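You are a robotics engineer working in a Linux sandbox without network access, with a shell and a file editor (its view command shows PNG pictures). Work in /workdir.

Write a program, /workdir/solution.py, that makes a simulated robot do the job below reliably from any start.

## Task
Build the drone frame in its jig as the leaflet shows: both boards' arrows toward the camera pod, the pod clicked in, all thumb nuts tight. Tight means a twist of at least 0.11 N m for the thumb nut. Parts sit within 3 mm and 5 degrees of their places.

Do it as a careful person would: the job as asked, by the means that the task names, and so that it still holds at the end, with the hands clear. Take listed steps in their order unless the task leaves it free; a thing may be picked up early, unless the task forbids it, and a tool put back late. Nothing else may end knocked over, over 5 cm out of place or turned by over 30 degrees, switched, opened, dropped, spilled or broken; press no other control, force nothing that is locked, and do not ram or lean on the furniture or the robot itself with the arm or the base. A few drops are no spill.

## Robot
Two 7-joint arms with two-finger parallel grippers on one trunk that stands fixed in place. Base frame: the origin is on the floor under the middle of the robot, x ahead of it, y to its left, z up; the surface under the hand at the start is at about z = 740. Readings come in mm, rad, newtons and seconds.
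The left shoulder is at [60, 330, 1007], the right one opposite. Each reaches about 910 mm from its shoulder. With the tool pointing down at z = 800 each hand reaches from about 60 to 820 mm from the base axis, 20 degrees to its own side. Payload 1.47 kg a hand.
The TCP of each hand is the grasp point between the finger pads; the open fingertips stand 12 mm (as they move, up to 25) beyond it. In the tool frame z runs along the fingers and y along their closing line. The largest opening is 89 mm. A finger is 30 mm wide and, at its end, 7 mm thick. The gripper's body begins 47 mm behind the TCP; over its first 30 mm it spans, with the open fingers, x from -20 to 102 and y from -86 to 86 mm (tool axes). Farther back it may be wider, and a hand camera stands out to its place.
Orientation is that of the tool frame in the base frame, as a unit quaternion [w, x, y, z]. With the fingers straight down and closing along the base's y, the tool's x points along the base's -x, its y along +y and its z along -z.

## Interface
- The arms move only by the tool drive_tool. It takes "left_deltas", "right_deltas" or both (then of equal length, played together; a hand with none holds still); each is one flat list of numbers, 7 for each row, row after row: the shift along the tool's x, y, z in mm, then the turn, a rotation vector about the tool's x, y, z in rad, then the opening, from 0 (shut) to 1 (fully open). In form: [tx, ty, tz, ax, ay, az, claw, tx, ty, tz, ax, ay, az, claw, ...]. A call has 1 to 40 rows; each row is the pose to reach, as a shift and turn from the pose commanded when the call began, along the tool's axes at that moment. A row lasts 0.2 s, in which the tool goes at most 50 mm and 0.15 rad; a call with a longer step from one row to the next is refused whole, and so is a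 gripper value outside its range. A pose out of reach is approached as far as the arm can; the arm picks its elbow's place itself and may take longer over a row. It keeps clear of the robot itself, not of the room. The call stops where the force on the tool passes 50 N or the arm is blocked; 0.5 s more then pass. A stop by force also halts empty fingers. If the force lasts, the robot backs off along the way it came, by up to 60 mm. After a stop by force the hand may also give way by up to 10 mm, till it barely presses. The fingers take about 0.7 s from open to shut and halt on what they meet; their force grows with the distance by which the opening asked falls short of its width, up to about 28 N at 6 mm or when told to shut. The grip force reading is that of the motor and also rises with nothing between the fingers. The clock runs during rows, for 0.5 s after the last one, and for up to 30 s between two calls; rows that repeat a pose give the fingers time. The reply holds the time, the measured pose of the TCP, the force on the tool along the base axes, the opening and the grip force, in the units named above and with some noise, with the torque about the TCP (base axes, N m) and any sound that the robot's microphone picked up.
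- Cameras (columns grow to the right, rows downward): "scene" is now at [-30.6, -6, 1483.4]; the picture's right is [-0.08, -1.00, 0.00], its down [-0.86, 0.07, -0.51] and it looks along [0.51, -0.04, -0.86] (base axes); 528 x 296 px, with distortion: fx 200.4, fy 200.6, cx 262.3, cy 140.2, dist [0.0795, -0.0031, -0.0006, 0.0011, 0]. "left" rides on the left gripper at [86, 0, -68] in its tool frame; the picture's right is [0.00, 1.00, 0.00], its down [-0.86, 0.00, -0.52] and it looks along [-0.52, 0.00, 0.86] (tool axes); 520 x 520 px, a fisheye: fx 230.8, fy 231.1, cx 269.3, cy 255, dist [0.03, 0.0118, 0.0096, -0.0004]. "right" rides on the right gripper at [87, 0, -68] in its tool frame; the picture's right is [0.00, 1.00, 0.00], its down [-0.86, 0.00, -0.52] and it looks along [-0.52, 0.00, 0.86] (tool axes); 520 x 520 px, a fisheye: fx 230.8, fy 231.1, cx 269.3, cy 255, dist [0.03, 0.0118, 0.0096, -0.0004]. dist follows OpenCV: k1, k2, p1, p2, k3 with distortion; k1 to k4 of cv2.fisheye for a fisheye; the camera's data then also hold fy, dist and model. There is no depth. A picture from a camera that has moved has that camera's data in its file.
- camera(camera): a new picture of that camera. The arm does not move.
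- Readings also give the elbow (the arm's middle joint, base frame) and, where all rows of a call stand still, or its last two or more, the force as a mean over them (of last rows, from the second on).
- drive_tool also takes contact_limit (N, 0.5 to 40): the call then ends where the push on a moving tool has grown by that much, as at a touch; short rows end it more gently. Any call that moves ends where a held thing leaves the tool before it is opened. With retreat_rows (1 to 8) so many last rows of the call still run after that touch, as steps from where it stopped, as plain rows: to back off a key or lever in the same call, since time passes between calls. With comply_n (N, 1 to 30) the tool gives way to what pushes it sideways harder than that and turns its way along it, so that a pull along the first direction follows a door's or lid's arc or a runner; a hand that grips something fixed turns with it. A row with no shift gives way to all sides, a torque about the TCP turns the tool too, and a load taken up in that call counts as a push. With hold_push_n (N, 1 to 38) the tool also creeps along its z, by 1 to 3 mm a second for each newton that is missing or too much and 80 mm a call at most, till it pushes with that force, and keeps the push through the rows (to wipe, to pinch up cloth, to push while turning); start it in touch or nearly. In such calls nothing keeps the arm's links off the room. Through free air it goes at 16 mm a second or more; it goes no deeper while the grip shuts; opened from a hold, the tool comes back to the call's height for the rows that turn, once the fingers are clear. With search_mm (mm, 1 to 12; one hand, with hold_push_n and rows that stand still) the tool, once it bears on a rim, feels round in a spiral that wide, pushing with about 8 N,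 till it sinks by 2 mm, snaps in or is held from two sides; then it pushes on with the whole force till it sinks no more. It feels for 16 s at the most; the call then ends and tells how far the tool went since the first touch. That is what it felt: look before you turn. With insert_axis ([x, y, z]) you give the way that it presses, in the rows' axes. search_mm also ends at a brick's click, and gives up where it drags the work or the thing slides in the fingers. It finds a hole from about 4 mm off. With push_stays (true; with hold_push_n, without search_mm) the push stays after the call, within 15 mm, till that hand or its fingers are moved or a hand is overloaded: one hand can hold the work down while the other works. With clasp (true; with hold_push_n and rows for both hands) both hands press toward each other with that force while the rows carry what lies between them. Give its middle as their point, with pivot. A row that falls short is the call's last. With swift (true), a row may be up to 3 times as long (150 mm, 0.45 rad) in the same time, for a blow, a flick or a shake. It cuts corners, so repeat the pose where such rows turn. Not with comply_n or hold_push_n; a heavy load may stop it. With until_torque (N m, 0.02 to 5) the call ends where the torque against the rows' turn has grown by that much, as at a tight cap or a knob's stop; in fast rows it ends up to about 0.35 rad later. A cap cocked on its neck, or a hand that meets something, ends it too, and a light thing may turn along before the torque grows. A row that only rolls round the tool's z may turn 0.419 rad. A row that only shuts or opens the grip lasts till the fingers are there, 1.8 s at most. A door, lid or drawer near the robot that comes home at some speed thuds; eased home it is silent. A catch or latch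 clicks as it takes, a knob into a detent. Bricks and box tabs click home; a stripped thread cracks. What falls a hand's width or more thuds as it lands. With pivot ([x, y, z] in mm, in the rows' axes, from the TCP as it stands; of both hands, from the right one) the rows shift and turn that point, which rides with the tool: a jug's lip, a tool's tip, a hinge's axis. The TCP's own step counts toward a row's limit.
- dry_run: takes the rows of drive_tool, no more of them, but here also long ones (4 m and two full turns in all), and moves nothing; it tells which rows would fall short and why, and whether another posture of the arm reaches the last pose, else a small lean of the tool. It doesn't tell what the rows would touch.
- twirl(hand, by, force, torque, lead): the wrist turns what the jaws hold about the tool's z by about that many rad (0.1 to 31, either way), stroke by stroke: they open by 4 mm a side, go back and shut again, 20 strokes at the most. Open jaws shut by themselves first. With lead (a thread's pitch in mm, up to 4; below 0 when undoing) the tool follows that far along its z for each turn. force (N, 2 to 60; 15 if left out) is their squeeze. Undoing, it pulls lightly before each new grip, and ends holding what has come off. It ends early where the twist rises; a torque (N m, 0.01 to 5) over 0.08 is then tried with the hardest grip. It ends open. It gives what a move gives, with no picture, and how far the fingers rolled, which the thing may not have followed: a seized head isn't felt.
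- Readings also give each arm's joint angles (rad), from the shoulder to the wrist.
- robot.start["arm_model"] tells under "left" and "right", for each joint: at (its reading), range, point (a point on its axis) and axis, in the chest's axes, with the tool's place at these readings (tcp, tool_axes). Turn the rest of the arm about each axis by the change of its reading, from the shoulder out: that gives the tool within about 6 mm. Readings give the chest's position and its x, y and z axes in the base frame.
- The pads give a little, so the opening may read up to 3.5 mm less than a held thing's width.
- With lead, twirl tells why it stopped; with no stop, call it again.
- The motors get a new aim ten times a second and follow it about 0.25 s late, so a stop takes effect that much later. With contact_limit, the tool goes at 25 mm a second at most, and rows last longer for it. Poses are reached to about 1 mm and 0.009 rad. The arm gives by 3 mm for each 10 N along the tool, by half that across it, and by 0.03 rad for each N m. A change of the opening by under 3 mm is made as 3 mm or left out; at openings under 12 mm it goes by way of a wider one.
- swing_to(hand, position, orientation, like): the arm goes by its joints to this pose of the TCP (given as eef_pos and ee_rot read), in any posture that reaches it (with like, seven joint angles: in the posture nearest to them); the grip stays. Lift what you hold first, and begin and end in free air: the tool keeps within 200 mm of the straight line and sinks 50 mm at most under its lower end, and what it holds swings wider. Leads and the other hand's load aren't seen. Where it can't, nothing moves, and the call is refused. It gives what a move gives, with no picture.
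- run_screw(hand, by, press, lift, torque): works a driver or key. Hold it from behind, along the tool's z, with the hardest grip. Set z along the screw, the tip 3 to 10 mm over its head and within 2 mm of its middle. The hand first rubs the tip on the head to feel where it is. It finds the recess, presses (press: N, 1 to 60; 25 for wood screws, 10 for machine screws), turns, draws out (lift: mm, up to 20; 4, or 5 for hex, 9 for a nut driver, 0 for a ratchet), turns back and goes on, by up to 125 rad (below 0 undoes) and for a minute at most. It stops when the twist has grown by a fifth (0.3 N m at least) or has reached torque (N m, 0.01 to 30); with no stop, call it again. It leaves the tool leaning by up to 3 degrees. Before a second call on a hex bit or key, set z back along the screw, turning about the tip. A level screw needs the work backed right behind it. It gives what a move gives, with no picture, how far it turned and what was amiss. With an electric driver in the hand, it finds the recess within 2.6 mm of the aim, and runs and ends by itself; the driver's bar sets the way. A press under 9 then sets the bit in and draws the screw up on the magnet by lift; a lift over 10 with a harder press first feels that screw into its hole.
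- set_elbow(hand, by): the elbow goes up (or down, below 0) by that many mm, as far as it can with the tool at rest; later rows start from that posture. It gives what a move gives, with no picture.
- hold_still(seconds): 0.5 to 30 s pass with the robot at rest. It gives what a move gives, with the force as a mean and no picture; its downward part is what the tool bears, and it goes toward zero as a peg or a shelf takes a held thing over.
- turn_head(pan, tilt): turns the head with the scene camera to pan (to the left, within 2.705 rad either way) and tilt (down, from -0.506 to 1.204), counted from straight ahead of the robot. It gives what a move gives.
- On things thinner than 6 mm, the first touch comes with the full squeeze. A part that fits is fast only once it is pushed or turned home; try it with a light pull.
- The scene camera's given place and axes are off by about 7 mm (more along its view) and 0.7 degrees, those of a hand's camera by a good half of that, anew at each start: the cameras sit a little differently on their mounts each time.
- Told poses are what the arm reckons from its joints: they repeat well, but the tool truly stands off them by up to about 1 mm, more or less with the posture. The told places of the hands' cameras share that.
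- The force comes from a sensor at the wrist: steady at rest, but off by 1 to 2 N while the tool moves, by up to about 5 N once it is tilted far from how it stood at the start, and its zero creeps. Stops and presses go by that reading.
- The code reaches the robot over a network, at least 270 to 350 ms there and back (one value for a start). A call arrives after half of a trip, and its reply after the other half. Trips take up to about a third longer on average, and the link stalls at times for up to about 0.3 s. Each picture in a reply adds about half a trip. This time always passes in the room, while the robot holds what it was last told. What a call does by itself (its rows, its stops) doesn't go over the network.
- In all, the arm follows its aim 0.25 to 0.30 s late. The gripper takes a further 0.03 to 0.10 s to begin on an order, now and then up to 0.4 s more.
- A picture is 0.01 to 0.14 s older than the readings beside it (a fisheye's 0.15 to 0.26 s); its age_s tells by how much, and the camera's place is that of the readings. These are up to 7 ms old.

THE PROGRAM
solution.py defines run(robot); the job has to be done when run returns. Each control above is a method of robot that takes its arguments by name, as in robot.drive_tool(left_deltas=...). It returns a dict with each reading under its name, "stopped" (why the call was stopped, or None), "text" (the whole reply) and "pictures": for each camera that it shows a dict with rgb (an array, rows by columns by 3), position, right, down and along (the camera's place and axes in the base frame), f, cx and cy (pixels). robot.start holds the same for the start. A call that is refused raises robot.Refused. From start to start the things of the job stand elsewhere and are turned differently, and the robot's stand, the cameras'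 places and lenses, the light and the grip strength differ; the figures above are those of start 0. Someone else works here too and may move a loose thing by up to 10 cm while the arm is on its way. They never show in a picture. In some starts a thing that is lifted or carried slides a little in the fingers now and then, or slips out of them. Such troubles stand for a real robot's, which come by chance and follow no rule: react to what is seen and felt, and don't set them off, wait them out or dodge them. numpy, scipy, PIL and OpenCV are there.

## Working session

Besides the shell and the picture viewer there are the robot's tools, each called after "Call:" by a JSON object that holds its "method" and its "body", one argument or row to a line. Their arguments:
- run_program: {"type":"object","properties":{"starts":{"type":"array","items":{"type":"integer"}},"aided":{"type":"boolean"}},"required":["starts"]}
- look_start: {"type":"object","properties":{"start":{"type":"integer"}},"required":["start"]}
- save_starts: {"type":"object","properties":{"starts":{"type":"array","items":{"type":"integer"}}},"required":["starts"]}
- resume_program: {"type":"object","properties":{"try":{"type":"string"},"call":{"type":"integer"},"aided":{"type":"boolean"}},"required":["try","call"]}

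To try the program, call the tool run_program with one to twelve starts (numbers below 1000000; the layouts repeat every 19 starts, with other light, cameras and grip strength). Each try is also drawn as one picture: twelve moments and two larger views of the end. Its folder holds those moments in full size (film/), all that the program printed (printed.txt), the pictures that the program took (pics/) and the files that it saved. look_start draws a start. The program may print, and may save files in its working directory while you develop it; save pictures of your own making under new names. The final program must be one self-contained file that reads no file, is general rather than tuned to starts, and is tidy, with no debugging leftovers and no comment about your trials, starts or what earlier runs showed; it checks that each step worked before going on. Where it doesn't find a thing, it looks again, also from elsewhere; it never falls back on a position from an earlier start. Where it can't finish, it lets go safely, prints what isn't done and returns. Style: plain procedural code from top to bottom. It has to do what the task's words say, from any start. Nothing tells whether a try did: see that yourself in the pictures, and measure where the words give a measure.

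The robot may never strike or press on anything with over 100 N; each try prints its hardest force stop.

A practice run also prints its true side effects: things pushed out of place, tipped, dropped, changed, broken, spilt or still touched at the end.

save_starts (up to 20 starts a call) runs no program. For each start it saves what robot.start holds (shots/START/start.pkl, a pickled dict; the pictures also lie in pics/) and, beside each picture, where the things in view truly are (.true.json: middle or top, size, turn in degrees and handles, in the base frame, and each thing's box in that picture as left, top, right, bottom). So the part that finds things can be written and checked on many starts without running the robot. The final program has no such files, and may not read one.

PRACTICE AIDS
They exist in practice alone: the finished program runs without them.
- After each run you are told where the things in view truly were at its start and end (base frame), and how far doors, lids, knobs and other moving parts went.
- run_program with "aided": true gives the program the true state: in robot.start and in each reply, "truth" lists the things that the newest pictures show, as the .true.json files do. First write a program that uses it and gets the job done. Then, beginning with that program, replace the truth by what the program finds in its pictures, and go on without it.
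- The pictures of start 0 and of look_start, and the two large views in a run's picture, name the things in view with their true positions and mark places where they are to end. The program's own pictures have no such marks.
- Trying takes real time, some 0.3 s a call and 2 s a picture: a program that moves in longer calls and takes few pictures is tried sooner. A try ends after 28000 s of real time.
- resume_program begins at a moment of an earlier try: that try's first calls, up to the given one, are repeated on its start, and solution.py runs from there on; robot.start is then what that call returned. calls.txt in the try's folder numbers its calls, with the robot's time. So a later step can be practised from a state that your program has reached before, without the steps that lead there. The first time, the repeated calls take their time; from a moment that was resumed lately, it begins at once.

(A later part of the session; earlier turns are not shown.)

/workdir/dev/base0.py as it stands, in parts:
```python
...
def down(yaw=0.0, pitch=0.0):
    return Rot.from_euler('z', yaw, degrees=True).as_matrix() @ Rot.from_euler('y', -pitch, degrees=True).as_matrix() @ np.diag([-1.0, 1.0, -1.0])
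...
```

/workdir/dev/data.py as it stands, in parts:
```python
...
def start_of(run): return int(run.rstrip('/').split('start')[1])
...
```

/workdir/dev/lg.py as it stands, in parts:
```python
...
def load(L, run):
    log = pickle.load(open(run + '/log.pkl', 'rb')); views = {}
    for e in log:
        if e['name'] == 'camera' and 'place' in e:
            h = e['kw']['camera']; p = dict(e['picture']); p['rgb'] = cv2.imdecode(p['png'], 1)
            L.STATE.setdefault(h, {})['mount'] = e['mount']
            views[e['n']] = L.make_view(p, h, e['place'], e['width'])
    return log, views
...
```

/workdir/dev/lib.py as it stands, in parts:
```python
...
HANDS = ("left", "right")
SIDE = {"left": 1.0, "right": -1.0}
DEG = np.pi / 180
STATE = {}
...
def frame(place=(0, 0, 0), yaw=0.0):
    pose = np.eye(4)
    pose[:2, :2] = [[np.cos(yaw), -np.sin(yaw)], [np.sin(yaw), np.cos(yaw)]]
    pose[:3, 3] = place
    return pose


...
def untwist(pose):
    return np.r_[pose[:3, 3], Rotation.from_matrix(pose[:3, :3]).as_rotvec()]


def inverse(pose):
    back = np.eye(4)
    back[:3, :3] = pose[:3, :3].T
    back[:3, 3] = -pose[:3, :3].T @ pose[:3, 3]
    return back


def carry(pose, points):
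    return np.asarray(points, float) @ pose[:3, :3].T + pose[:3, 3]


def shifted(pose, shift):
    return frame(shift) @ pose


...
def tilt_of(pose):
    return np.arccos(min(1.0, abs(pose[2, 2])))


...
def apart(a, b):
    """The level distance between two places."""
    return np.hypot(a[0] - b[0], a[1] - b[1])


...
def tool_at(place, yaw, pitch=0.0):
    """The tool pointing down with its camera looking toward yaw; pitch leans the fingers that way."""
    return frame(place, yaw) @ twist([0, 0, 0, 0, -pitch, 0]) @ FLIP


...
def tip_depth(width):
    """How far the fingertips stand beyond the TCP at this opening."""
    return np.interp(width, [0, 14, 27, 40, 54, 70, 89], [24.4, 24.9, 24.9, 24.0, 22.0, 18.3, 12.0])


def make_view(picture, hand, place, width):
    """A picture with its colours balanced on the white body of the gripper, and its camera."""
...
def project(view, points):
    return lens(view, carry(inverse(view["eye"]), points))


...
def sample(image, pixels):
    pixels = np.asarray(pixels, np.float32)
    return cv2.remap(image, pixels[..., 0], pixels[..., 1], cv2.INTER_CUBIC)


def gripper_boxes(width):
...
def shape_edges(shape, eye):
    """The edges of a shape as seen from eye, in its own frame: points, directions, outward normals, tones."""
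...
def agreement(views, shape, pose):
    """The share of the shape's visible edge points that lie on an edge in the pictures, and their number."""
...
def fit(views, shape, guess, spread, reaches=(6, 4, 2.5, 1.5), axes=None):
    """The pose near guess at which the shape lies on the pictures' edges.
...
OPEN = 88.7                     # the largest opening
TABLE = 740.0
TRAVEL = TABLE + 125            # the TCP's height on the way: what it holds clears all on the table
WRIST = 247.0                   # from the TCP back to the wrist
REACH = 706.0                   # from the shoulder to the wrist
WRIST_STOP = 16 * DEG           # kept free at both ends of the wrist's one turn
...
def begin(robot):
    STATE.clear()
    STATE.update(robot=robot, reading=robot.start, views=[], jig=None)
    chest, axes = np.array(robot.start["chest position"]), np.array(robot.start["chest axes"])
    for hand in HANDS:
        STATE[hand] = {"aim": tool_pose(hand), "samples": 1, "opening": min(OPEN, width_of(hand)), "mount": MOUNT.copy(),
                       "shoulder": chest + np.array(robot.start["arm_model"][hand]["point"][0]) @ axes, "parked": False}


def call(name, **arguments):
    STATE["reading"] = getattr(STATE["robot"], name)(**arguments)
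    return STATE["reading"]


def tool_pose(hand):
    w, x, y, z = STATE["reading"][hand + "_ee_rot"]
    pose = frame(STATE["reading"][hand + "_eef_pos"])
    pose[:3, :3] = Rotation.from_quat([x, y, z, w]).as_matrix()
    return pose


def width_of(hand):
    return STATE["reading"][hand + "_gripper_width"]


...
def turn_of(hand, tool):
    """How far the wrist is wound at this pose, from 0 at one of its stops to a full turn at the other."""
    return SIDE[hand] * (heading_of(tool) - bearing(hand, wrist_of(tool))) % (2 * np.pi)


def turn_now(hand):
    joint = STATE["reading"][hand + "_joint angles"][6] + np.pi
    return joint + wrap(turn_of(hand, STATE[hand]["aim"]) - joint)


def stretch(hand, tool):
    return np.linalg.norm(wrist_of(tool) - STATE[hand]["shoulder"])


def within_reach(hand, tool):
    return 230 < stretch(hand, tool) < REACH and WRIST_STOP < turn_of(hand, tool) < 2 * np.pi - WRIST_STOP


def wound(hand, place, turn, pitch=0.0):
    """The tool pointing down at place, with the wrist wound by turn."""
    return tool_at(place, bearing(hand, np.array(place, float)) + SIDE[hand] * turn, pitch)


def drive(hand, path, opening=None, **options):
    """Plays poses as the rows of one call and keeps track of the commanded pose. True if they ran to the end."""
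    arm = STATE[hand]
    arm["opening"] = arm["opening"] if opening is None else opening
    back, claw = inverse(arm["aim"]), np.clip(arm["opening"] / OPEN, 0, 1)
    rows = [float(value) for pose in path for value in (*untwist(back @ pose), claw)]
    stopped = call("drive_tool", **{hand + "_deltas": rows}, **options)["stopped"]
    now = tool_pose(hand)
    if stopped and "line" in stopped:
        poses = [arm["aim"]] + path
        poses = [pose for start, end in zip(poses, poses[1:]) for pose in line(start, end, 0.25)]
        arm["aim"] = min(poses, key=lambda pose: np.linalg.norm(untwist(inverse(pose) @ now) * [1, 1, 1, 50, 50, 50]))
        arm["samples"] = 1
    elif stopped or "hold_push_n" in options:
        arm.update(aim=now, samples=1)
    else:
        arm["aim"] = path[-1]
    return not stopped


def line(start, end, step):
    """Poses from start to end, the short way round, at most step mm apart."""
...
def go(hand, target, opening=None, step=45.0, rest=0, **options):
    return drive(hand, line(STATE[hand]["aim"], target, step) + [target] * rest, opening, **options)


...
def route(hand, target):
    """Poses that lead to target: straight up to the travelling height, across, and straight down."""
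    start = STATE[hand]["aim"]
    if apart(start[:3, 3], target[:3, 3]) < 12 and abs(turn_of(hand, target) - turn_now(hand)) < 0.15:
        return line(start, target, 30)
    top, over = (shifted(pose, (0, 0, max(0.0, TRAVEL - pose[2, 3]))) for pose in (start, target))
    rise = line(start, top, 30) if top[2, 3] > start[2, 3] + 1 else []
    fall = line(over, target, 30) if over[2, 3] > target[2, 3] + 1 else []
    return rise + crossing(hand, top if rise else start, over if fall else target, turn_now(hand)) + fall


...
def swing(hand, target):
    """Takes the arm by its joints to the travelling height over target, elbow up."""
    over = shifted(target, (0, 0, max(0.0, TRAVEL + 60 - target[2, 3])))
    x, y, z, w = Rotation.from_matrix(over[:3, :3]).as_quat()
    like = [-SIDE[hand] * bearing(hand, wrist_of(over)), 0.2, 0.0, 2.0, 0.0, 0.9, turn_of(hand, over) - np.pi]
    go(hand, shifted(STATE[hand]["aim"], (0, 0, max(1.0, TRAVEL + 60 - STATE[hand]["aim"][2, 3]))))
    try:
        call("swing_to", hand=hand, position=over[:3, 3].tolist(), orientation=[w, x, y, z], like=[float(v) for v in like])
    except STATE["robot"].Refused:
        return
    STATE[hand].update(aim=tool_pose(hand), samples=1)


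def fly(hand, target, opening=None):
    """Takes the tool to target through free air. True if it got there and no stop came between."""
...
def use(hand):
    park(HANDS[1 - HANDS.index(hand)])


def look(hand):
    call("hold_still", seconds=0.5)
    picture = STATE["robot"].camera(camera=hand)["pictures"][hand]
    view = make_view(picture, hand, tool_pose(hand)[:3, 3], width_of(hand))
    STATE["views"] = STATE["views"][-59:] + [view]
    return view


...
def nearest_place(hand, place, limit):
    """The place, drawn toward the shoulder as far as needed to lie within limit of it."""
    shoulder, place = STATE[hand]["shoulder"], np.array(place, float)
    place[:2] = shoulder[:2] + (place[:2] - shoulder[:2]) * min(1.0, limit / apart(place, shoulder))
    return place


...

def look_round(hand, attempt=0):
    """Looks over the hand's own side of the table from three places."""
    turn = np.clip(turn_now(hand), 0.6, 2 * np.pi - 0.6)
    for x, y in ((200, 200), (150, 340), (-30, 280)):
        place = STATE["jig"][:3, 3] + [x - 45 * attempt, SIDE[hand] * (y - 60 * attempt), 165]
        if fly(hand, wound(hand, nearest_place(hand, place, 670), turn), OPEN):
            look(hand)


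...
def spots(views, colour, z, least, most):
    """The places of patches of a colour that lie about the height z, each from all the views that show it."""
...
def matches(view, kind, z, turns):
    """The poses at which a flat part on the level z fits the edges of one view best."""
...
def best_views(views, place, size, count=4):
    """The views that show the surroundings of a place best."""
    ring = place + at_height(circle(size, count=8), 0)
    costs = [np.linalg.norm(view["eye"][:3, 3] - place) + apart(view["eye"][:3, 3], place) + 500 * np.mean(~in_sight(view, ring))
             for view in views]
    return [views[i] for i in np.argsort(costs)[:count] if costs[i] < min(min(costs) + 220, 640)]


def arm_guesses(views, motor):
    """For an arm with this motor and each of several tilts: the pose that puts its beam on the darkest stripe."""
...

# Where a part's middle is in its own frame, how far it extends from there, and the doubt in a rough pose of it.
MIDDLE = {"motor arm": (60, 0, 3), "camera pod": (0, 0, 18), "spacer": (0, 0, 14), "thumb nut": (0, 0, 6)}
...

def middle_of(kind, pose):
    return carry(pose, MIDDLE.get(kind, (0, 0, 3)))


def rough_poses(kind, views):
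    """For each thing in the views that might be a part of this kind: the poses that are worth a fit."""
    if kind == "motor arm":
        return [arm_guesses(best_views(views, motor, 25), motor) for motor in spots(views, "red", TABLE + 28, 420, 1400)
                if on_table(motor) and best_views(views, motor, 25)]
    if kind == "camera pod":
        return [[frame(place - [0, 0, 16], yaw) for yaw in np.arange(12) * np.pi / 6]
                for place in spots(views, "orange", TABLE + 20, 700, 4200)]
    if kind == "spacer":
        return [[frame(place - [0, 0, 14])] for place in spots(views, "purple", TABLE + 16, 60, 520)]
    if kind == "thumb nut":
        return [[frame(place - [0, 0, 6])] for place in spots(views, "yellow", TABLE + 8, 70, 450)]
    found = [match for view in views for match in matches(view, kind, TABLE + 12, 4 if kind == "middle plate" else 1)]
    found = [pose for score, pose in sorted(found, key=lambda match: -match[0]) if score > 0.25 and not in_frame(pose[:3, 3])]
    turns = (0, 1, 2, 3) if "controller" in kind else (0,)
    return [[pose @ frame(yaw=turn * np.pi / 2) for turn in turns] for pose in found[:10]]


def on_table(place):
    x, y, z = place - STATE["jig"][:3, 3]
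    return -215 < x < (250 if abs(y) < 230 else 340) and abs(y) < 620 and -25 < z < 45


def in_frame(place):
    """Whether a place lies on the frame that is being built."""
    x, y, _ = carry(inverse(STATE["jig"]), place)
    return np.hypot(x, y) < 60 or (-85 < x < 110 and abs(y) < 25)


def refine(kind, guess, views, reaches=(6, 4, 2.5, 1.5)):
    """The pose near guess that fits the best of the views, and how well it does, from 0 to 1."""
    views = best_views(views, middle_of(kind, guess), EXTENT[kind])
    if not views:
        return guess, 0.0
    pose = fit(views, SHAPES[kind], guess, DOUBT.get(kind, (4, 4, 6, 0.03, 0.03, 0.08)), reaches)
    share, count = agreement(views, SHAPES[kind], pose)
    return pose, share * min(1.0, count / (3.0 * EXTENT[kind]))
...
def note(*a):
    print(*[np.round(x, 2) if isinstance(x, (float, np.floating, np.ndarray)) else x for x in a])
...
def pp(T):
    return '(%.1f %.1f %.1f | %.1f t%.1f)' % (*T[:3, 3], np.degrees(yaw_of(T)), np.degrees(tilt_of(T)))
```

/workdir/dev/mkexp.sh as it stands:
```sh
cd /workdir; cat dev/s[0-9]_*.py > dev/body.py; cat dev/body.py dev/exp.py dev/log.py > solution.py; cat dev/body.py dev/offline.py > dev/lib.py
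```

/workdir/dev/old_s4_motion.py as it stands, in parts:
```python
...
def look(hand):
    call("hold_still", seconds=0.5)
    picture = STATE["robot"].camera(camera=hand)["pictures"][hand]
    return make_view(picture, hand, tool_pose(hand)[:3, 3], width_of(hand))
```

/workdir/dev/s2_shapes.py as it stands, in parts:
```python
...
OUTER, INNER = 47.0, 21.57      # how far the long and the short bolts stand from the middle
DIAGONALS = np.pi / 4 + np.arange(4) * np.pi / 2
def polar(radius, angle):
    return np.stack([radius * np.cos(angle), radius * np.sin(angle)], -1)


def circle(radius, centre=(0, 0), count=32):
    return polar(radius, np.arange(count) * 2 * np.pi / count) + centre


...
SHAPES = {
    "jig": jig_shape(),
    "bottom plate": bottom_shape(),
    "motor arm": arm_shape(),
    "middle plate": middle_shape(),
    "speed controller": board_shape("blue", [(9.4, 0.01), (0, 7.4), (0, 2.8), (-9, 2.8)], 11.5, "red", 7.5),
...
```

```bash
cd /workdir/dev; python3 - <<'E'
s=open('s6_parts.py').read()
i=s.index('# Where a part\'s middle is')
s=s[:i]+'''def middle_of(kind, pose):
    return carry(pose, KIT[kind]["middle"])


def on_table(place):
    x, y, z = place - STATE["jig"][:3, 3]
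    return -245 < x < (250 if abs(y) < 260 else 340) and abs(y) < 640 and -25 < z < 45


def on_frame(kind, place):
    """Whether a part of this kind at place would be a piece of the frame that is being built."""
    x, y, _ = carry(inverse(STATE["jig"]), place)
    if "plate" in kind:
        return np.hypot(x, y) < 60
    return any(apart((x, y), middle_of(kind, seat)) < 15 for other, seat in STATE["mounted"] if other == kind)


def rough_poses(kind, views):
    """For each thing in the views that might be a part of this kind: the poses that are worth a fit."""
    if kind == "motor arm":
        motors = [motor for motor in spots(views, "red", TABLE + 28, 420, 1400) if on_table(motor)]
        return [arm_guesses(best_views(views, motor, 25), motor) for motor in motors if best_views(views, motor, 25)]
    if kind == "camera pod":
        return [[frame(place - [0, 0, 16], yaw) for yaw in np.arange(12) * np.pi / 6]
                for place in spots(views, "orange", TABLE + 20, 700, 4200)]
    if kind == "spacer":
        return [[frame(place - [0, 0, 14])] for place in spots(views, "purple", TABLE + 16, 60, 520)]
    if kind == "thumb nut":
        return [[frame(place - [0, 0, 6])] for place in spots(views, "yellow", TABLE + 8, 70, 450)]
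    found = [match for view in views for match in matches(view, kind, TABLE + 11, 4 if kind == "middle plate" else 1)]
    found = [pose for score, pose in sorted(found, key=lambda match: -match[0]) if score > 0.25 and not on_frame(kind, pose[:3, 3])]
    turns = (0, 1, 2, 3) if "controller" in kind else (0,)
    return [[pose @ frame(yaw=turn * np.pi / 2) for turn in turns] for pose in found[:8]]


def refine(kind, guess, views):
    """The pose near guess that fits the best of the views, and how well it does: from 0 to 1, or -1 out of sight."""
    views = best_views(views, middle_of(kind, guess), KIT[kind]["size"])
    if not views:
        return guess, -1.0
    pose = fit(views, SHAPES[kind], guess, KIT[kind]["doubt"])
    share, count = agreement(views, SHAPES[kind], pose)
    return pose, share * min(1.0, count / (3.0 * KIT[kind]["size"]))


def sightings(kind, views):
    """The poses of the loose parts of a kind that the views show, the surest first."""
    found, parts = [], []
    for guesses in rough_poses(kind, views):
        guesses = [pose for pose in guesses if on_table(middle_of(kind, pose)) and not on_frame(kind, middle_of(kind, pose))]
        if guesses and all(apart(middle_of(kind, guesses[0]), middle_of(kind, pose)) > 6 or share < 0.7 for pose, share in found):
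            found.append(max((refine(kind, guess, views) for guess in guesses), key=lambda result: result[1]))
    for pose, share in sorted(found, key=lambda result: -result[1]):
        if share < KIT[kind]["sure"] or any(apart(middle_of(kind, pose), middle_of(kind, other)) < 9 for other in parts):
            continue
        if kind != "middle plate" or all(refine("top plate", pose @ frame(yaw=a - np.pi / 4), views)[1] < 0.8 for a in DIAGONALS):
            parts.append(pose)
    return parts


def missing(kind):
    """How many parts of a kind are not on the frame yet."""
    return len(KIT[kind]["seats"]) - sum(other == kind for other, _ in STATE["mounted"])


def update(kind, views):
    """Brings the list of the loose parts of a kind up to date with new views."""
    fresh = sightings(kind, views) if missing(kind) else []
    kept = [pose for pose in STATE["loose"][kind] if not 0 <= refine(kind, pose, views)[1] < 0.45
            and all(apart(middle_of(kind, pose), middle_of(kind, other)) > 9 for other in fresh)]
    STATE["loose"][kind] = (fresh + kept)[:missing(kind) + (len(KIT[kind]["seats"]) > 1)]


def survey(hand, attempt):
    """Looks over the hand's own side of the table, from other places at each attempt."""
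    use(hand)
    turn, views = np.clip(turn_now(hand), 0.6, 2 * np.pi - 0.6), []
    for x, y in ((200, 200), (150, 360), (0, 330), (-110, 250))[::-1 if attempt % 2 else 1] + ((0, 40),) * (attempt > 0):
        place = STATE["jig"][:3, 3] + [x - 35 * attempt, SIDE[hand] * (y + (0, -70, 110)[attempt % 3]), 165]
        if fly(hand, wound(hand, nearest_place(hand, place, 670), turn), OPEN):
            views.append(look(hand))
    for kind in KIT:
        if attempt == 0 or KIT[kind]["tall"] or len(STATE["loose"][kind]) < missing(kind):
            update(kind, views)
    note('survey', hand, {k[:8]: [pp(p) for p in v] for k, v in STATE['loose'].items() if v})  # dev
'''
open('s6_parts.py','w').write(s)
s=open('s5_jig.py').read()
s=s[:s.index('\n\ndef look_round')]
open('s5_jig.py','w').write(s)
s=open('s2_shapes.py').read()
s+='''

# The parts in the order of the leaflet.
#   seats: their places on the frame; entry: the height at which they meet bolts or clips; turns: their symmetry
#   middle, size, tall: where they are in their own frame, how far they extend, and whether they stand in a hand's way
#   doubt: how far off a rough pose may be; sure: how well their edges must agree with the pictures
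#   grips: where along x they may be taken; yaws: from which sides
#   widths: between the jaws, opening to take them, opening to let go
#   tips: the fingertips' height over the underside, wanted and at most; floor: their least height at the seat
FLAT = dict(entry=51, turns=1, middle=(0, 0, 3), tall=False, doubt=(4, 4, 6, 0.03, 0.03, 0.08), grips=(0,), yaws=(0, 180))
ROUND = dict(entry=51, turns=24, size=9, tall=True, doubt=(4, 4, 4, 0.02, 0.02, 0), sure=0.58, grips=(0, -9, 9), yaws=(0,))
KIT = {
    "motor arm": dict(FLAT, seats=[frame((*polar(INNER, a), 0), a) for a in DIAGONALS], middle=(60, 0, 3), size=50,
                      tall=True, doubt=(5, 5, 6, 0.1, 0.1, 0.05), sure=0.62, grips=(72, 80, 60, 46),
                      widths=(13.6, 26, 22), tips=(0.3, 3.0), floor=-2.5),
    "middle plate": dict(FLAT, seats=[frame((0, 0, 6))], turns=4, size=40, sure=0.66, yaws=(0,),
                         widths=(56.1, 66, 64), tips=(-4, 1.5), floor=0),
    "speed controller": dict(FLAT, seats=[frame((0, 0, 9))], entry=31.5, size=22, sure=0.62,
                             widths=(41.2, 54, 50), tips=(-5, 2), floor=9),
    "flight controller": dict(FLAT, seats=[frame((0, 0, 17))], entry=31.5, size=20, sure=0.62, yaws=(0, 90, 180, 270),
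                              widths=(37.8, 52, 48), tips=(-5, 2), floor=15.2),
    "camera pod": dict(FLAT, seats=[frame((73.8, 0, 1.5))], entry=6, middle=(0, 0, 18), size=25, tall=True,
                       doubt=(8, 8, 4, 0.05, 0.05, 0.3), sure=0.6, grips=(-3,), widths=(32.9, 50, 46), tips=(12, 19), floor=6),
    "spacer": dict(ROUND, seats=[frame((*polar(OUTER, a), 9)) for a in DIAGONALS], middle=(0, 0, 14),
                   widths=(10.8, 26, 20), tips=(12, 19), floor=25),
    "top plate": dict(FLAT, seats=[frame((0, 0, 37))], size=50, sure=0.76, widths=(56.1, 66, 64), tips=(-5, 1.5), floor=26),
    "thumb nut": dict(ROUND, seats=[frame((*polar(OUTER, a), 43.6)) for a in DIAGONALS], middle=(0, 0, 6),
                      widths=(15.5, 28, 24), tips=(1.5, 6.5), floor=43),
}
'''
open('s2_shapes.py','w').write(s)
s=open('s4_motion.py').read()
s=s.replace('''    STATE.update(robot=robot, reading=robot.start, views=[], jig=None)
''','''    STATE.update(robot=robot, reading=robot.start, heard="", mounted=[], loose={kind: [] for kind in KIT}, failed=[], held=None)
''')
s=s.replace('''    STATE["reading"] = getattr(STATE["robot"], name)(**arguments)
''','''    STATE["reading"] = getattr(STATE["robot"], name)(**arguments)
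    STATE["heard"] += str(STATE["reading"].get("heard", ""))
''')
s=s.replace('''    """Plays poses as the rows of one call and keeps track of the commanded pose. True if they ran to the end."""
    arm = STATE[hand]
    arm["opening"] = arm["opening"] if opening is None else opening
    back, claw = inverse(arm["aim"]), np.clip(arm["opening"] / OPEN, 0, 1)
    rows = [float(value) for pose in path for value in (*untwist(back @ pose), claw)]
''','''    """Plays poses as the rows of one call, with one opening or one for each. True if they ran to the end."""
    arm = STATE[hand]
    openings = np.broadcast_to(arm["opening"] if opening is None else opening, len(path))
    back, arm["opening"] = inverse(arm["aim"]), openings[-1]
    rows = [float(value) for pose, gap in zip(path, openings) for value in (*untwist(back @ pose), min(gap / OPEN, 1))]
''')
s=s.replace('''    view = make_view(picture, hand, tool_pose(hand)[:3, 3], width_of(hand))
    STATE["views"] = STATE["views"][-59:] + [view]
    return view
''','''    return make_view(picture, hand, tool_pose(hand)[:3, 3], width_of(hand))
''')
s=s.replace('''def within_reach(hand, tool):
    return 230 < stretch(hand, tool) < REACH and WRIST_STOP < turn_of(hand, tool) < 2 * np.pi - WRIST_STOP
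''','''def within_reach(hand, tool):
    return 230 < stretch(hand, tool) < REACH and WRIST_STOP < turn_of(hand, tool) < 2 * np.pi - WRIST_STOP


def raised(tool, height=TRAVEL):
    return shifted(tool, (0, 0, max(0.0, height - tool[2, 3])))
''')
s=s.replace('''    top, over = (shifted(pose, (0, 0, max(0.0, TRAVEL - pose[2, 3]))) for pose in (start, target))
''','''    top, over = raised(start), raised(target)
''').replace('''    over = shifted(target, (0, 0, max(0.0, TRAVEL + 60 - target[2, 3])))
''','''    over = raised(target, TRAVEL + 60)
''').replace('''    go(hand, shifted(STATE[hand]["aim"], (0, 0, max(1.0, TRAVEL + 60 - STATE[hand]["aim"][2, 3]))))
''','''    go(hand, raised(STATE[hand]["aim"], TRAVEL + 60))
''').replace("REACH = 706.0 ","REACH = 709.0 ")
open('s4_motion.py','w').write(s)
E
cat > s7_plan.py <<'E'


# ---------------------------------------------------------------- planning a grasp

NEVER = 1000.0                  # the cost of what cannot be done
RIM = TABLE + 15                # no tray, rack or peg stands higher


def cloud_of(kind):
    """Points over a part's surface, in its own frame."""
    points = [line["point"][::3] for line in SHAPES[kind]["rims"]]
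    for corners, _ in SHAPES[kind]["solids"]:
        points += [corners[::2]] if len(corners) > 40 else [corners, (corners[:, None] + corners[::5]).reshape(-1, 3) / 2]
    return np.vstack(points + [[[113.43, 0, 38]]] * (kind == "motor arm"))


CLOUDS = {kind: cloud_of(kind) for kind in KIT}
BOLTS = np.array([(*polar(radius, a), z) for a in DIAGONALS for radius, top in ((OUTER, 51), (INNER, 31)) for z in range(top, 0, -10)])


def loose_points(but):
    """Points on all the loose parts but the one at the pose given."""
    return np.vstack([np.zeros((1, 3))] + [carry(pose, CLOUDS[kind]) for kind in KIT for pose in STATE["loose"][kind] if pose is not but])


def obstacles(but=None):
    built = np.vstack([BOLTS] + [carry(seat, CLOUDS[kind]) for kind, seat in STATE["mounted"]])
    return np.vstack([loose_points(but), carry(STATE["frame"], built)])


def pose_cost(hand, kind, tool, points):
    """What speaks against a pose of the tool with its jaws round a part: reach, the wrist's stops, things in the way."""
    if not within_reach(hand, raised(tool)):
        return NEVER
    width, opening = KIT[kind]["widths"][:2]
    boxes = np.vstack([gripper_boxes(opening), gripper_boxes(width)[[1, 4]], [((46, -30, -200), (106, 30, -52))]])
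    near = carry(inverse(tool), points[np.abs(points - tool[:3, 3]).max(1) < 125])[:, None]
    gap = np.linalg.norm(np.maximum(0, np.maximum(boxes[:, 0] - near, near - boxes[:, 1])), axis=2).min(initial=99.0)
    body = carry(tool, [(x, y, z) for x, y, z in ((-20, 86, -47), (46, 86, -47), (106, 25, -55), (16, opening / 2 + 42, -15))
                        for y in (y, -y)]) - STATE["jig"][:3, 3]
    leaflet = np.max((body[:, 0] - 230 - 0.45 * body[:, 2]) * (np.abs(body[:, 1]) < 270))
    return (NEVER * (gap < 0.3) + max(0.0, 6 - gap) * 0.6 + max(0.0, leaflet) * 0.5 + max(0.0, stretch(hand, tool) - 680) / 20
            + max(0.0, abs(turn_of(hand, tool) - np.pi) - 2.7) * 4)


def grip_at(kind, x, yaw, pitch):
    """The tool in a part's frame as it takes the part at x."""
    tips = KIT[kind]["tips"][0] + (15 * np.sin(abs(pitch)) - 4 * abs(pitch) if KIT[kind]["turns"] < 24 else 0)
    return tool_at((x, 0, tips), yaw, pitch) @ frame((0, 0, -tip_depth(KIT[kind]["widths"][0])))


def lowest_tip(tool, width):
    return carry(tool, [(x, y, tip_depth(width)) for x in (-15, 15) for y in (-width / 2 - 7, width / 2 + 7)])[:, 2].min()


def floor_under(kind, part, place):
    """The height of the table, a tray or the jig's plate under a part at place, whichever it may lie on."""
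    jig = STATE["jig"]
    if np.abs(carry(inverse(jig), place)[:2]).max() < 120:
        return jig[2, 3] - 2.5
    underside = carry(part, carry(inverse(part), place) * [1, 1, 0])[2]
    return jig[2, 3] - (12.5 if underside < jig[2, 3] - 9.5 else 7.0)


def grasp_pose(kind, part, grip):
    """The tool's pose for a grip, raised as far as the fingertips need to clear the floor."""
    tool = part @ grip
    floor = floor_under(kind, part, tool[:3, 3] + 24 * tool[:3, 2])
    if KIT[kind]["tips"][0] > 10:
        floor = min(RIM, part[2, 3] + 15)
    return shifted(tool, (0, 0, max(0.0, floor + 0.7 - lowest_tip(tool, KIT[kind]["widths"][0]))))


def clutter_map(view, kind, part):
    """How sharply the picture changes at each pixel, without the part's own edges."""
    slopes = np.gradient(cv2.GaussianBlur(view["rgb"], (0, 0), 1.0), axis=(0, 1))
    clutter = np.clip(np.hypot(*slopes).max(2) - 2.0, 0, 6).astype(np.float32)
    for pixel in project(view, carry(part, shape_edges(SHAPES[kind], carry(inverse(part), view["eye"][:3, 3]))[0])):
        cv2.circle(clutter, tuple(np.round(pixel).astype(int).tolist()), 4, 0, -1)
    return clutter


def clutter_cost(kind, tool, maps):
    """How many edges, of rims and the like, the pictures show where the fingertips come down and shut."""
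    width, opening = KIT[kind]["widths"][:2]
    if not maps or lowest_tip(tool, width) > RIM:
        return 0.0
    xs, ys = np.meshgrid(np.arange(-17, 18, 2.0), np.arange(width / 2 + 2, opening / 2 + 10, 1.5))
    points = carry(tool, np.stack([np.r_[xs, xs], np.r_[ys, -ys], np.full((2 * len(xs), 18), tip_depth(width))], -1))
    points[..., 2] = RIM - 3
    return 5 * np.mean([sample(clutter, project(view, points)).mean() for view, clutter in maps])


def grips_of(kind):
    """The ways to take a part, each with what speaks against it."""
    leans = (0, -6, 6, -11, 11, -16, 16, -21, 21)[:7 if kind == "thumb nut" else 9]
    return [(grip_at(kind, x, yaw * DEG, lean * DEG), (lean / 9) ** 2 + abs(x - KIT[kind]["grips"][0]) / 8)
            for x in KIT[kind]["grips"] for yaw in KIT[kind]["yaws"] for lean in leans]


def alike(kind, pose):
    """The poses in which a part lies just as it does in this one."""
    return [pose @ frame(yaw=2 * np.pi * k / KIT[kind]["turns"]) for k in range(KIT[kind]["turns"])]


def release_pose(kind, target, held):
    """The tool's pose with the held part at its seat, or as much above it as the fingertips need."""
    tool = target @ inverse(held)
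    return shifted(tool, (0, 0, max(0.0, STATE["frame"][2, 3] + KIT[kind]["floor"] + 0.8 - lowest_tip(tool, KIT[kind]["widths"][0]))))


def best_way_in(hand, kind, held, targets, points, seated):
    """The cheapest of the target poses for a held part: its cost, and the pose."""
    tools = [release_pose(kind, target, held) if seated else target @ inverse(held) for target in targets]
    costs = [pose_cost(hand, kind, tool, points) for tool in tools]
    return min(costs), targets[np.argmin(costs)]


def grasps(kind, part, views):
    """All ways to take a loose part, the cheapest first."""
    points, maps, found = obstacles(part), [(view, clutter_map(view, kind, part)) for view in views], []
    for hand in HANDS:
        for grip, cost in grips_of(kind):
            ways = []
            for pose in alike(kind, part):
                tool = grasp_pose(kind, pose, grip)
                extra = pose_cost(hand, kind, tool, points) + 0.7 * STATE[hand]["parked"]
                if extra < NEVER:
                    extra += clutter_cost(kind, tool, maps) + 0.1 * abs(turn_of(hand, tool) - turn_now(hand))
                    extra += 5 * sum(apart(tool[:3, 3], other[:3, 3]) < 6 and abs(tool[:3, 1] @ other[:3, 1]) > 0.95
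                                     for other in STATE["failed"])
                    ways.append({"hand": hand, "grip": grip, "part": pose, "tool": tool, "cost": cost + extra})
            found += sorted(ways, key=lambda way: way["cost"])[:1]
    return sorted(found, key=lambda way: way["cost"])


def blocked(kind, target, part):
    """Whether another loose part lies where this one would come down."""
    points = loose_points(part)
    points = points[np.abs(points - middle_of(kind, target)).max(1) < 100]
    return bool(len(points)) and np.linalg.norm(carry(target, CLOUDS[kind])[:, None, :2] - points[:, :2], axis=2).min() < 5


def direct_plan(kind, part, ways, seat):
    """The cheapest of the ways to take a part that also brings it to a seat, or None."""
    points, best = obstacles(part), None
    for way in [] if blocked(kind, STATE["frame"] @ seat, part) else ways:
        if best is None or way["cost"] < best["cost"]:
            held = inverse(way["tool"]) @ way["part"]
            cost, target = best_way_in(way["hand"], kind, held, alike(kind, STATE["frame"] @ seat), points, True)
            if cost < NEVER and (best is None or way["cost"] + cost < best["cost"]):
                best = dict(way, cost=way["cost"] + cost, seat=inverse(STATE["frame"]) @ target)
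    return best


def resting_places(kind, part):
    """Free poses that both hands reach, to put a part down at: on the jig's plate or on the table before it."""
    small = KIT[kind]["size"] < 30
    places = [(-86, 0, -2.5), (86, 0, -2.5)] * small + [(-172, 0, -12.5), (-172, 50, -12.5), (-172, -50, -12.5)]
    yaws = (0,) if KIT[kind]["turns"] > 1 else (0, 45, 90, 135, 180, 225, 270, 315) if small else (70, 90, 110, 250, 270, 290)
    poses = [frame(STATE["jig"][:3, 3] + place, yaw * DEG) @ frame(np.multiply(KIT[kind]["middle"], (-1, -1, 0)))
             for place in places for yaw in yaws]
    return [pose for pose in poses if not blocked(kind, pose, part)][:2 * len(yaws)]


def plan_for(kind, part, seat, views=()):
    """How to bring a loose part to a seat: at once, or by way of a resting place if that is much easier. Or None."""
    ways = grasps(kind, part, views)
    best = direct_plan(kind, part, ways, seat)
    if not ways or (best and best["cost"] < ways[0]["cost"] + 7):
        return best
    points = obstacles(part)
    for place in resting_places(kind, part):
        rest = direct_plan(kind, part, grasps(kind, place, ()), seat)
        for way in ways if rest else []:
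            if best is None or way["cost"] + rest["cost"] + 7 < best["cost"]:
                cost, target = best_way_in(way["hand"], kind, inverse(way["tool"]) @ way["part"], alike(kind, place), points, False)
                if cost < NEVER and (best is None or way["cost"] + cost + rest["cost"] + 7 < best["cost"]):
                    best = dict(way, cost=way["cost"] + cost + rest["cost"] + 7, seat=None, rest=target)
    return best


def next_task(kind):
    """The loose part and the free seat to do next: parts that lie on the jig first, else the hardest seat. Or None."""
    seats = [seat for seat in KIT[kind]["seats"] if not any(seat is taken for _, taken in STATE["mounted"])]
    tasks = []
    for seat in seats:
        plans = [(plan_for(kind, part, seat), part) for part in STATE["loose"][kind]]
        plans = [(plan["cost"], plan, part, seat) for plan, part in plans if plan]
        tasks += sorted(plans, key=lambda task: task[0])[:1]
    return max(tasks, key=lambda task: task[0])[1:] if tasks else None
E
sh mkexp.sh; cd /workdir/dev; cat > t16.py <<'E'
import lib as L, data, viz, cv2, numpy as np, sys, time, pickle
from multiprocessing import Pool
class R: pass
def setup(run):
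    lay=data.start_of(run)%19
    r=R(); r.start=pickle.load(open(f'/workdir/shots/{lay}/start.pkl','rb')); L.begin(r)
    vs=[v for v in data.survey(L,run) if 'orbit' not in v['stack']]; L.STATE['frame']=L.STATE['jig']
    for k in L.KIT: L.update(k,[v for v in vs if v['hand']==('left' if 'arm' in k or 'plate' in k else 'right')])
    return vs
def one(run):
    vs=setup(run); s='L%d %s'%(data.start_of(run)%19,[len(v) for v in L.STATE['loose'].values()]); t0=time.time()
    for k in L.KIT:
        s+=' |'
        while L.missing(k) and L.STATE['loose'][k]:
            t=L.next_task(k)
            if t is None: s+=' NONE'; break
            plan,part,seat=t
            lean=np.degrees(L.tilt_of(plan['grip']))
            s+=' %s%s%.0f'%(plan['hand'][0].upper(),('/%.0f:'%lean if lean>1 else ''),plan['cost'])+('*' if plan['seat'] is None else '')
            L.STATE['loose'][k]=[p for p in L.STATE['loose'][k] if p is not part]; L.STATE['mounted'].append((k,seat))
    return s+' %.0fs'%(time.time()-t0)
if __name__=='__main__':
    print('\n'.join(Pool(2).map(one,data.RUNS)))
E
OMP_NUM_THREADS=1 OPENBLAS_NUM_THREADS=1 python3 t16.py
```

```text
L0 [4, 1, 1, 1, 1, 4, 1, 4] | R0 L0 L0 L0 | L3 | R/6:4 | L10* | R0 | L2 R2 R1 R1 | L0 | L0 L0 R0 R0 20s
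L1 [4, 1, 1, 1, 1, 4, 1, 3] | R0 R/11:2 L0 L0 | L3 | R3 | R10* | R0 | R2 R2 R1 R1 | L0 | R0 R0 R0 14s
L2 [4, 1, 1, 1, 1, 4, 1, 4] | R1 L0 L0 L0 | L3 | R3 | R10* | R0 | R2 R2 R1 R1 | L0 | L0 R0 R0 R0 17s
L3 [4, 1, 1, 1, 1, 4, 1, 4] | L0 L0 L0 L0 | L3 | R3 | R10* | R0 | R2 R2 R1 R1 | L0 | R0 R0 R0 R0 18s
L4 [4, 1, 1, 1, 1, 4, 1, 4] | L0 L0 L0 L0 | R3 | R3 | R10* | R0 | R2 R2 R1 R/6:1 | L0 | L0 L0 R0 L0 19s
L5 [4, 1, 1, 1, 1, 4, 1, 4] | L7* L/16:5 L/6:2 NONE | R3 | R3 | R10* | R0 | R2 R2 R/11:3 R/16:6 | L0 | R0 R0 R0 R0 13s
L6 [5, 1, 1, 1, 1, 4, 1, 3] | R0 L0 L0 L0 | L3 | R3 | R10* | R0 | R2 R2 R1 R/6:1 | L0 | L0 R0 R0 16s
L7 [4, 1, 1, 1, 1, 4, 1, 4] | L0 L0 L0 L0 | R3 | R/6:3 | L10* | R0 | R2 R2 R1 R1 | L0 | R0 L0 R0 R0 17s
L8 [4, 1, 1, 1, 1, 4, 1, 4] | L0 L0 L0 L0 | L3 | R3 | L10* | R0 | R2 R2 R1 R1 | L0 | L0 R0 L0 L0 18s
L9 [4, 1, 1, 1, 1, 4, 1, 4] | L/6:1 L/11:2 L0 L0 | L3 | R3 | R10* | R0 | R2 R2 R1 R1 | L0 | L0 R0 R0 R0 16s
L10 [4, 1, 1, 1, 1, 4, 1, 4] | L/6:1 L0 L/6:1 L/21:7 | L3 | L3 | R10* | L0 | R/16:4 R/11:3 R/11:4 R/11:3 | L0 | L0 L/6:0 L/6:1 R0 12s
L11 [4, 1, 1, 1, 1, 4, 1, 4] | L/6:1 L/11:2 L0 NONE | R3 | R/6:4 | R10* | R0 | R2 R2 R1 R/11:3 | L0 | L0 R0 R0 R0 13s
L12 [4, 1, 1, 1, 1, 4, 1, 4] | L0 L0 L0 L0 | L3 | R3 | L10* | R0 | R2 R2 R1 R1 | L0 | R0 R0 R0 R0 17s
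L13 [4, 1, 1, 1, 1, 4, 1, 4] | L0 L0 L0 L0 | L3 | R3 | L10* | R/11:2 | R/11:3 R2 R/6:1 R/16:4 | L0 | L0 L0 R0 L0 18s
L14 [4, 1, 1, 1, 1, 4, 1, 4] | L0 R0 L/6:1 L0 | R3 | R3 | R10* | R0 | R2 R2 R1 R/6:1 | L0 | L0 R0 R0 R0 17s
L15 [5, 1, 1, 1, 1, 4, 1, 4] | L/11:3 R0 L/16:4 L0 | L3 | R3 | R10* | R0 | R2 R2 R1 R/6:2 | L0 | R0 R0 R0 R0 21s
L16 [4, 1, 1, 1, 1, 4, 1, 4] | L0 L0 L0 L0 | R3 | R3 | R10* | R0 | R2 R2 R1 R1 | L0 | L0 L0 R0 R0 20s
L17 [4, 1, 1, 1, 1, 4, 1, 3] | L0 L0 L0 L0 | R3 | R3 | R10* | R0 | R2 R2 R1 R/6:1 | L0 | R0 R0 R0 14s
L18 [4, 1, 1, 1, 1, 4, 1, 4] | L/11:3 L1 L/6:1 NONE | L3 | R3 | R10* | R/6:1 | R/6:2 R/6:3 R/6:2 R/16:4 | L0 | L/6:0 R0 R0 R0 14s
```

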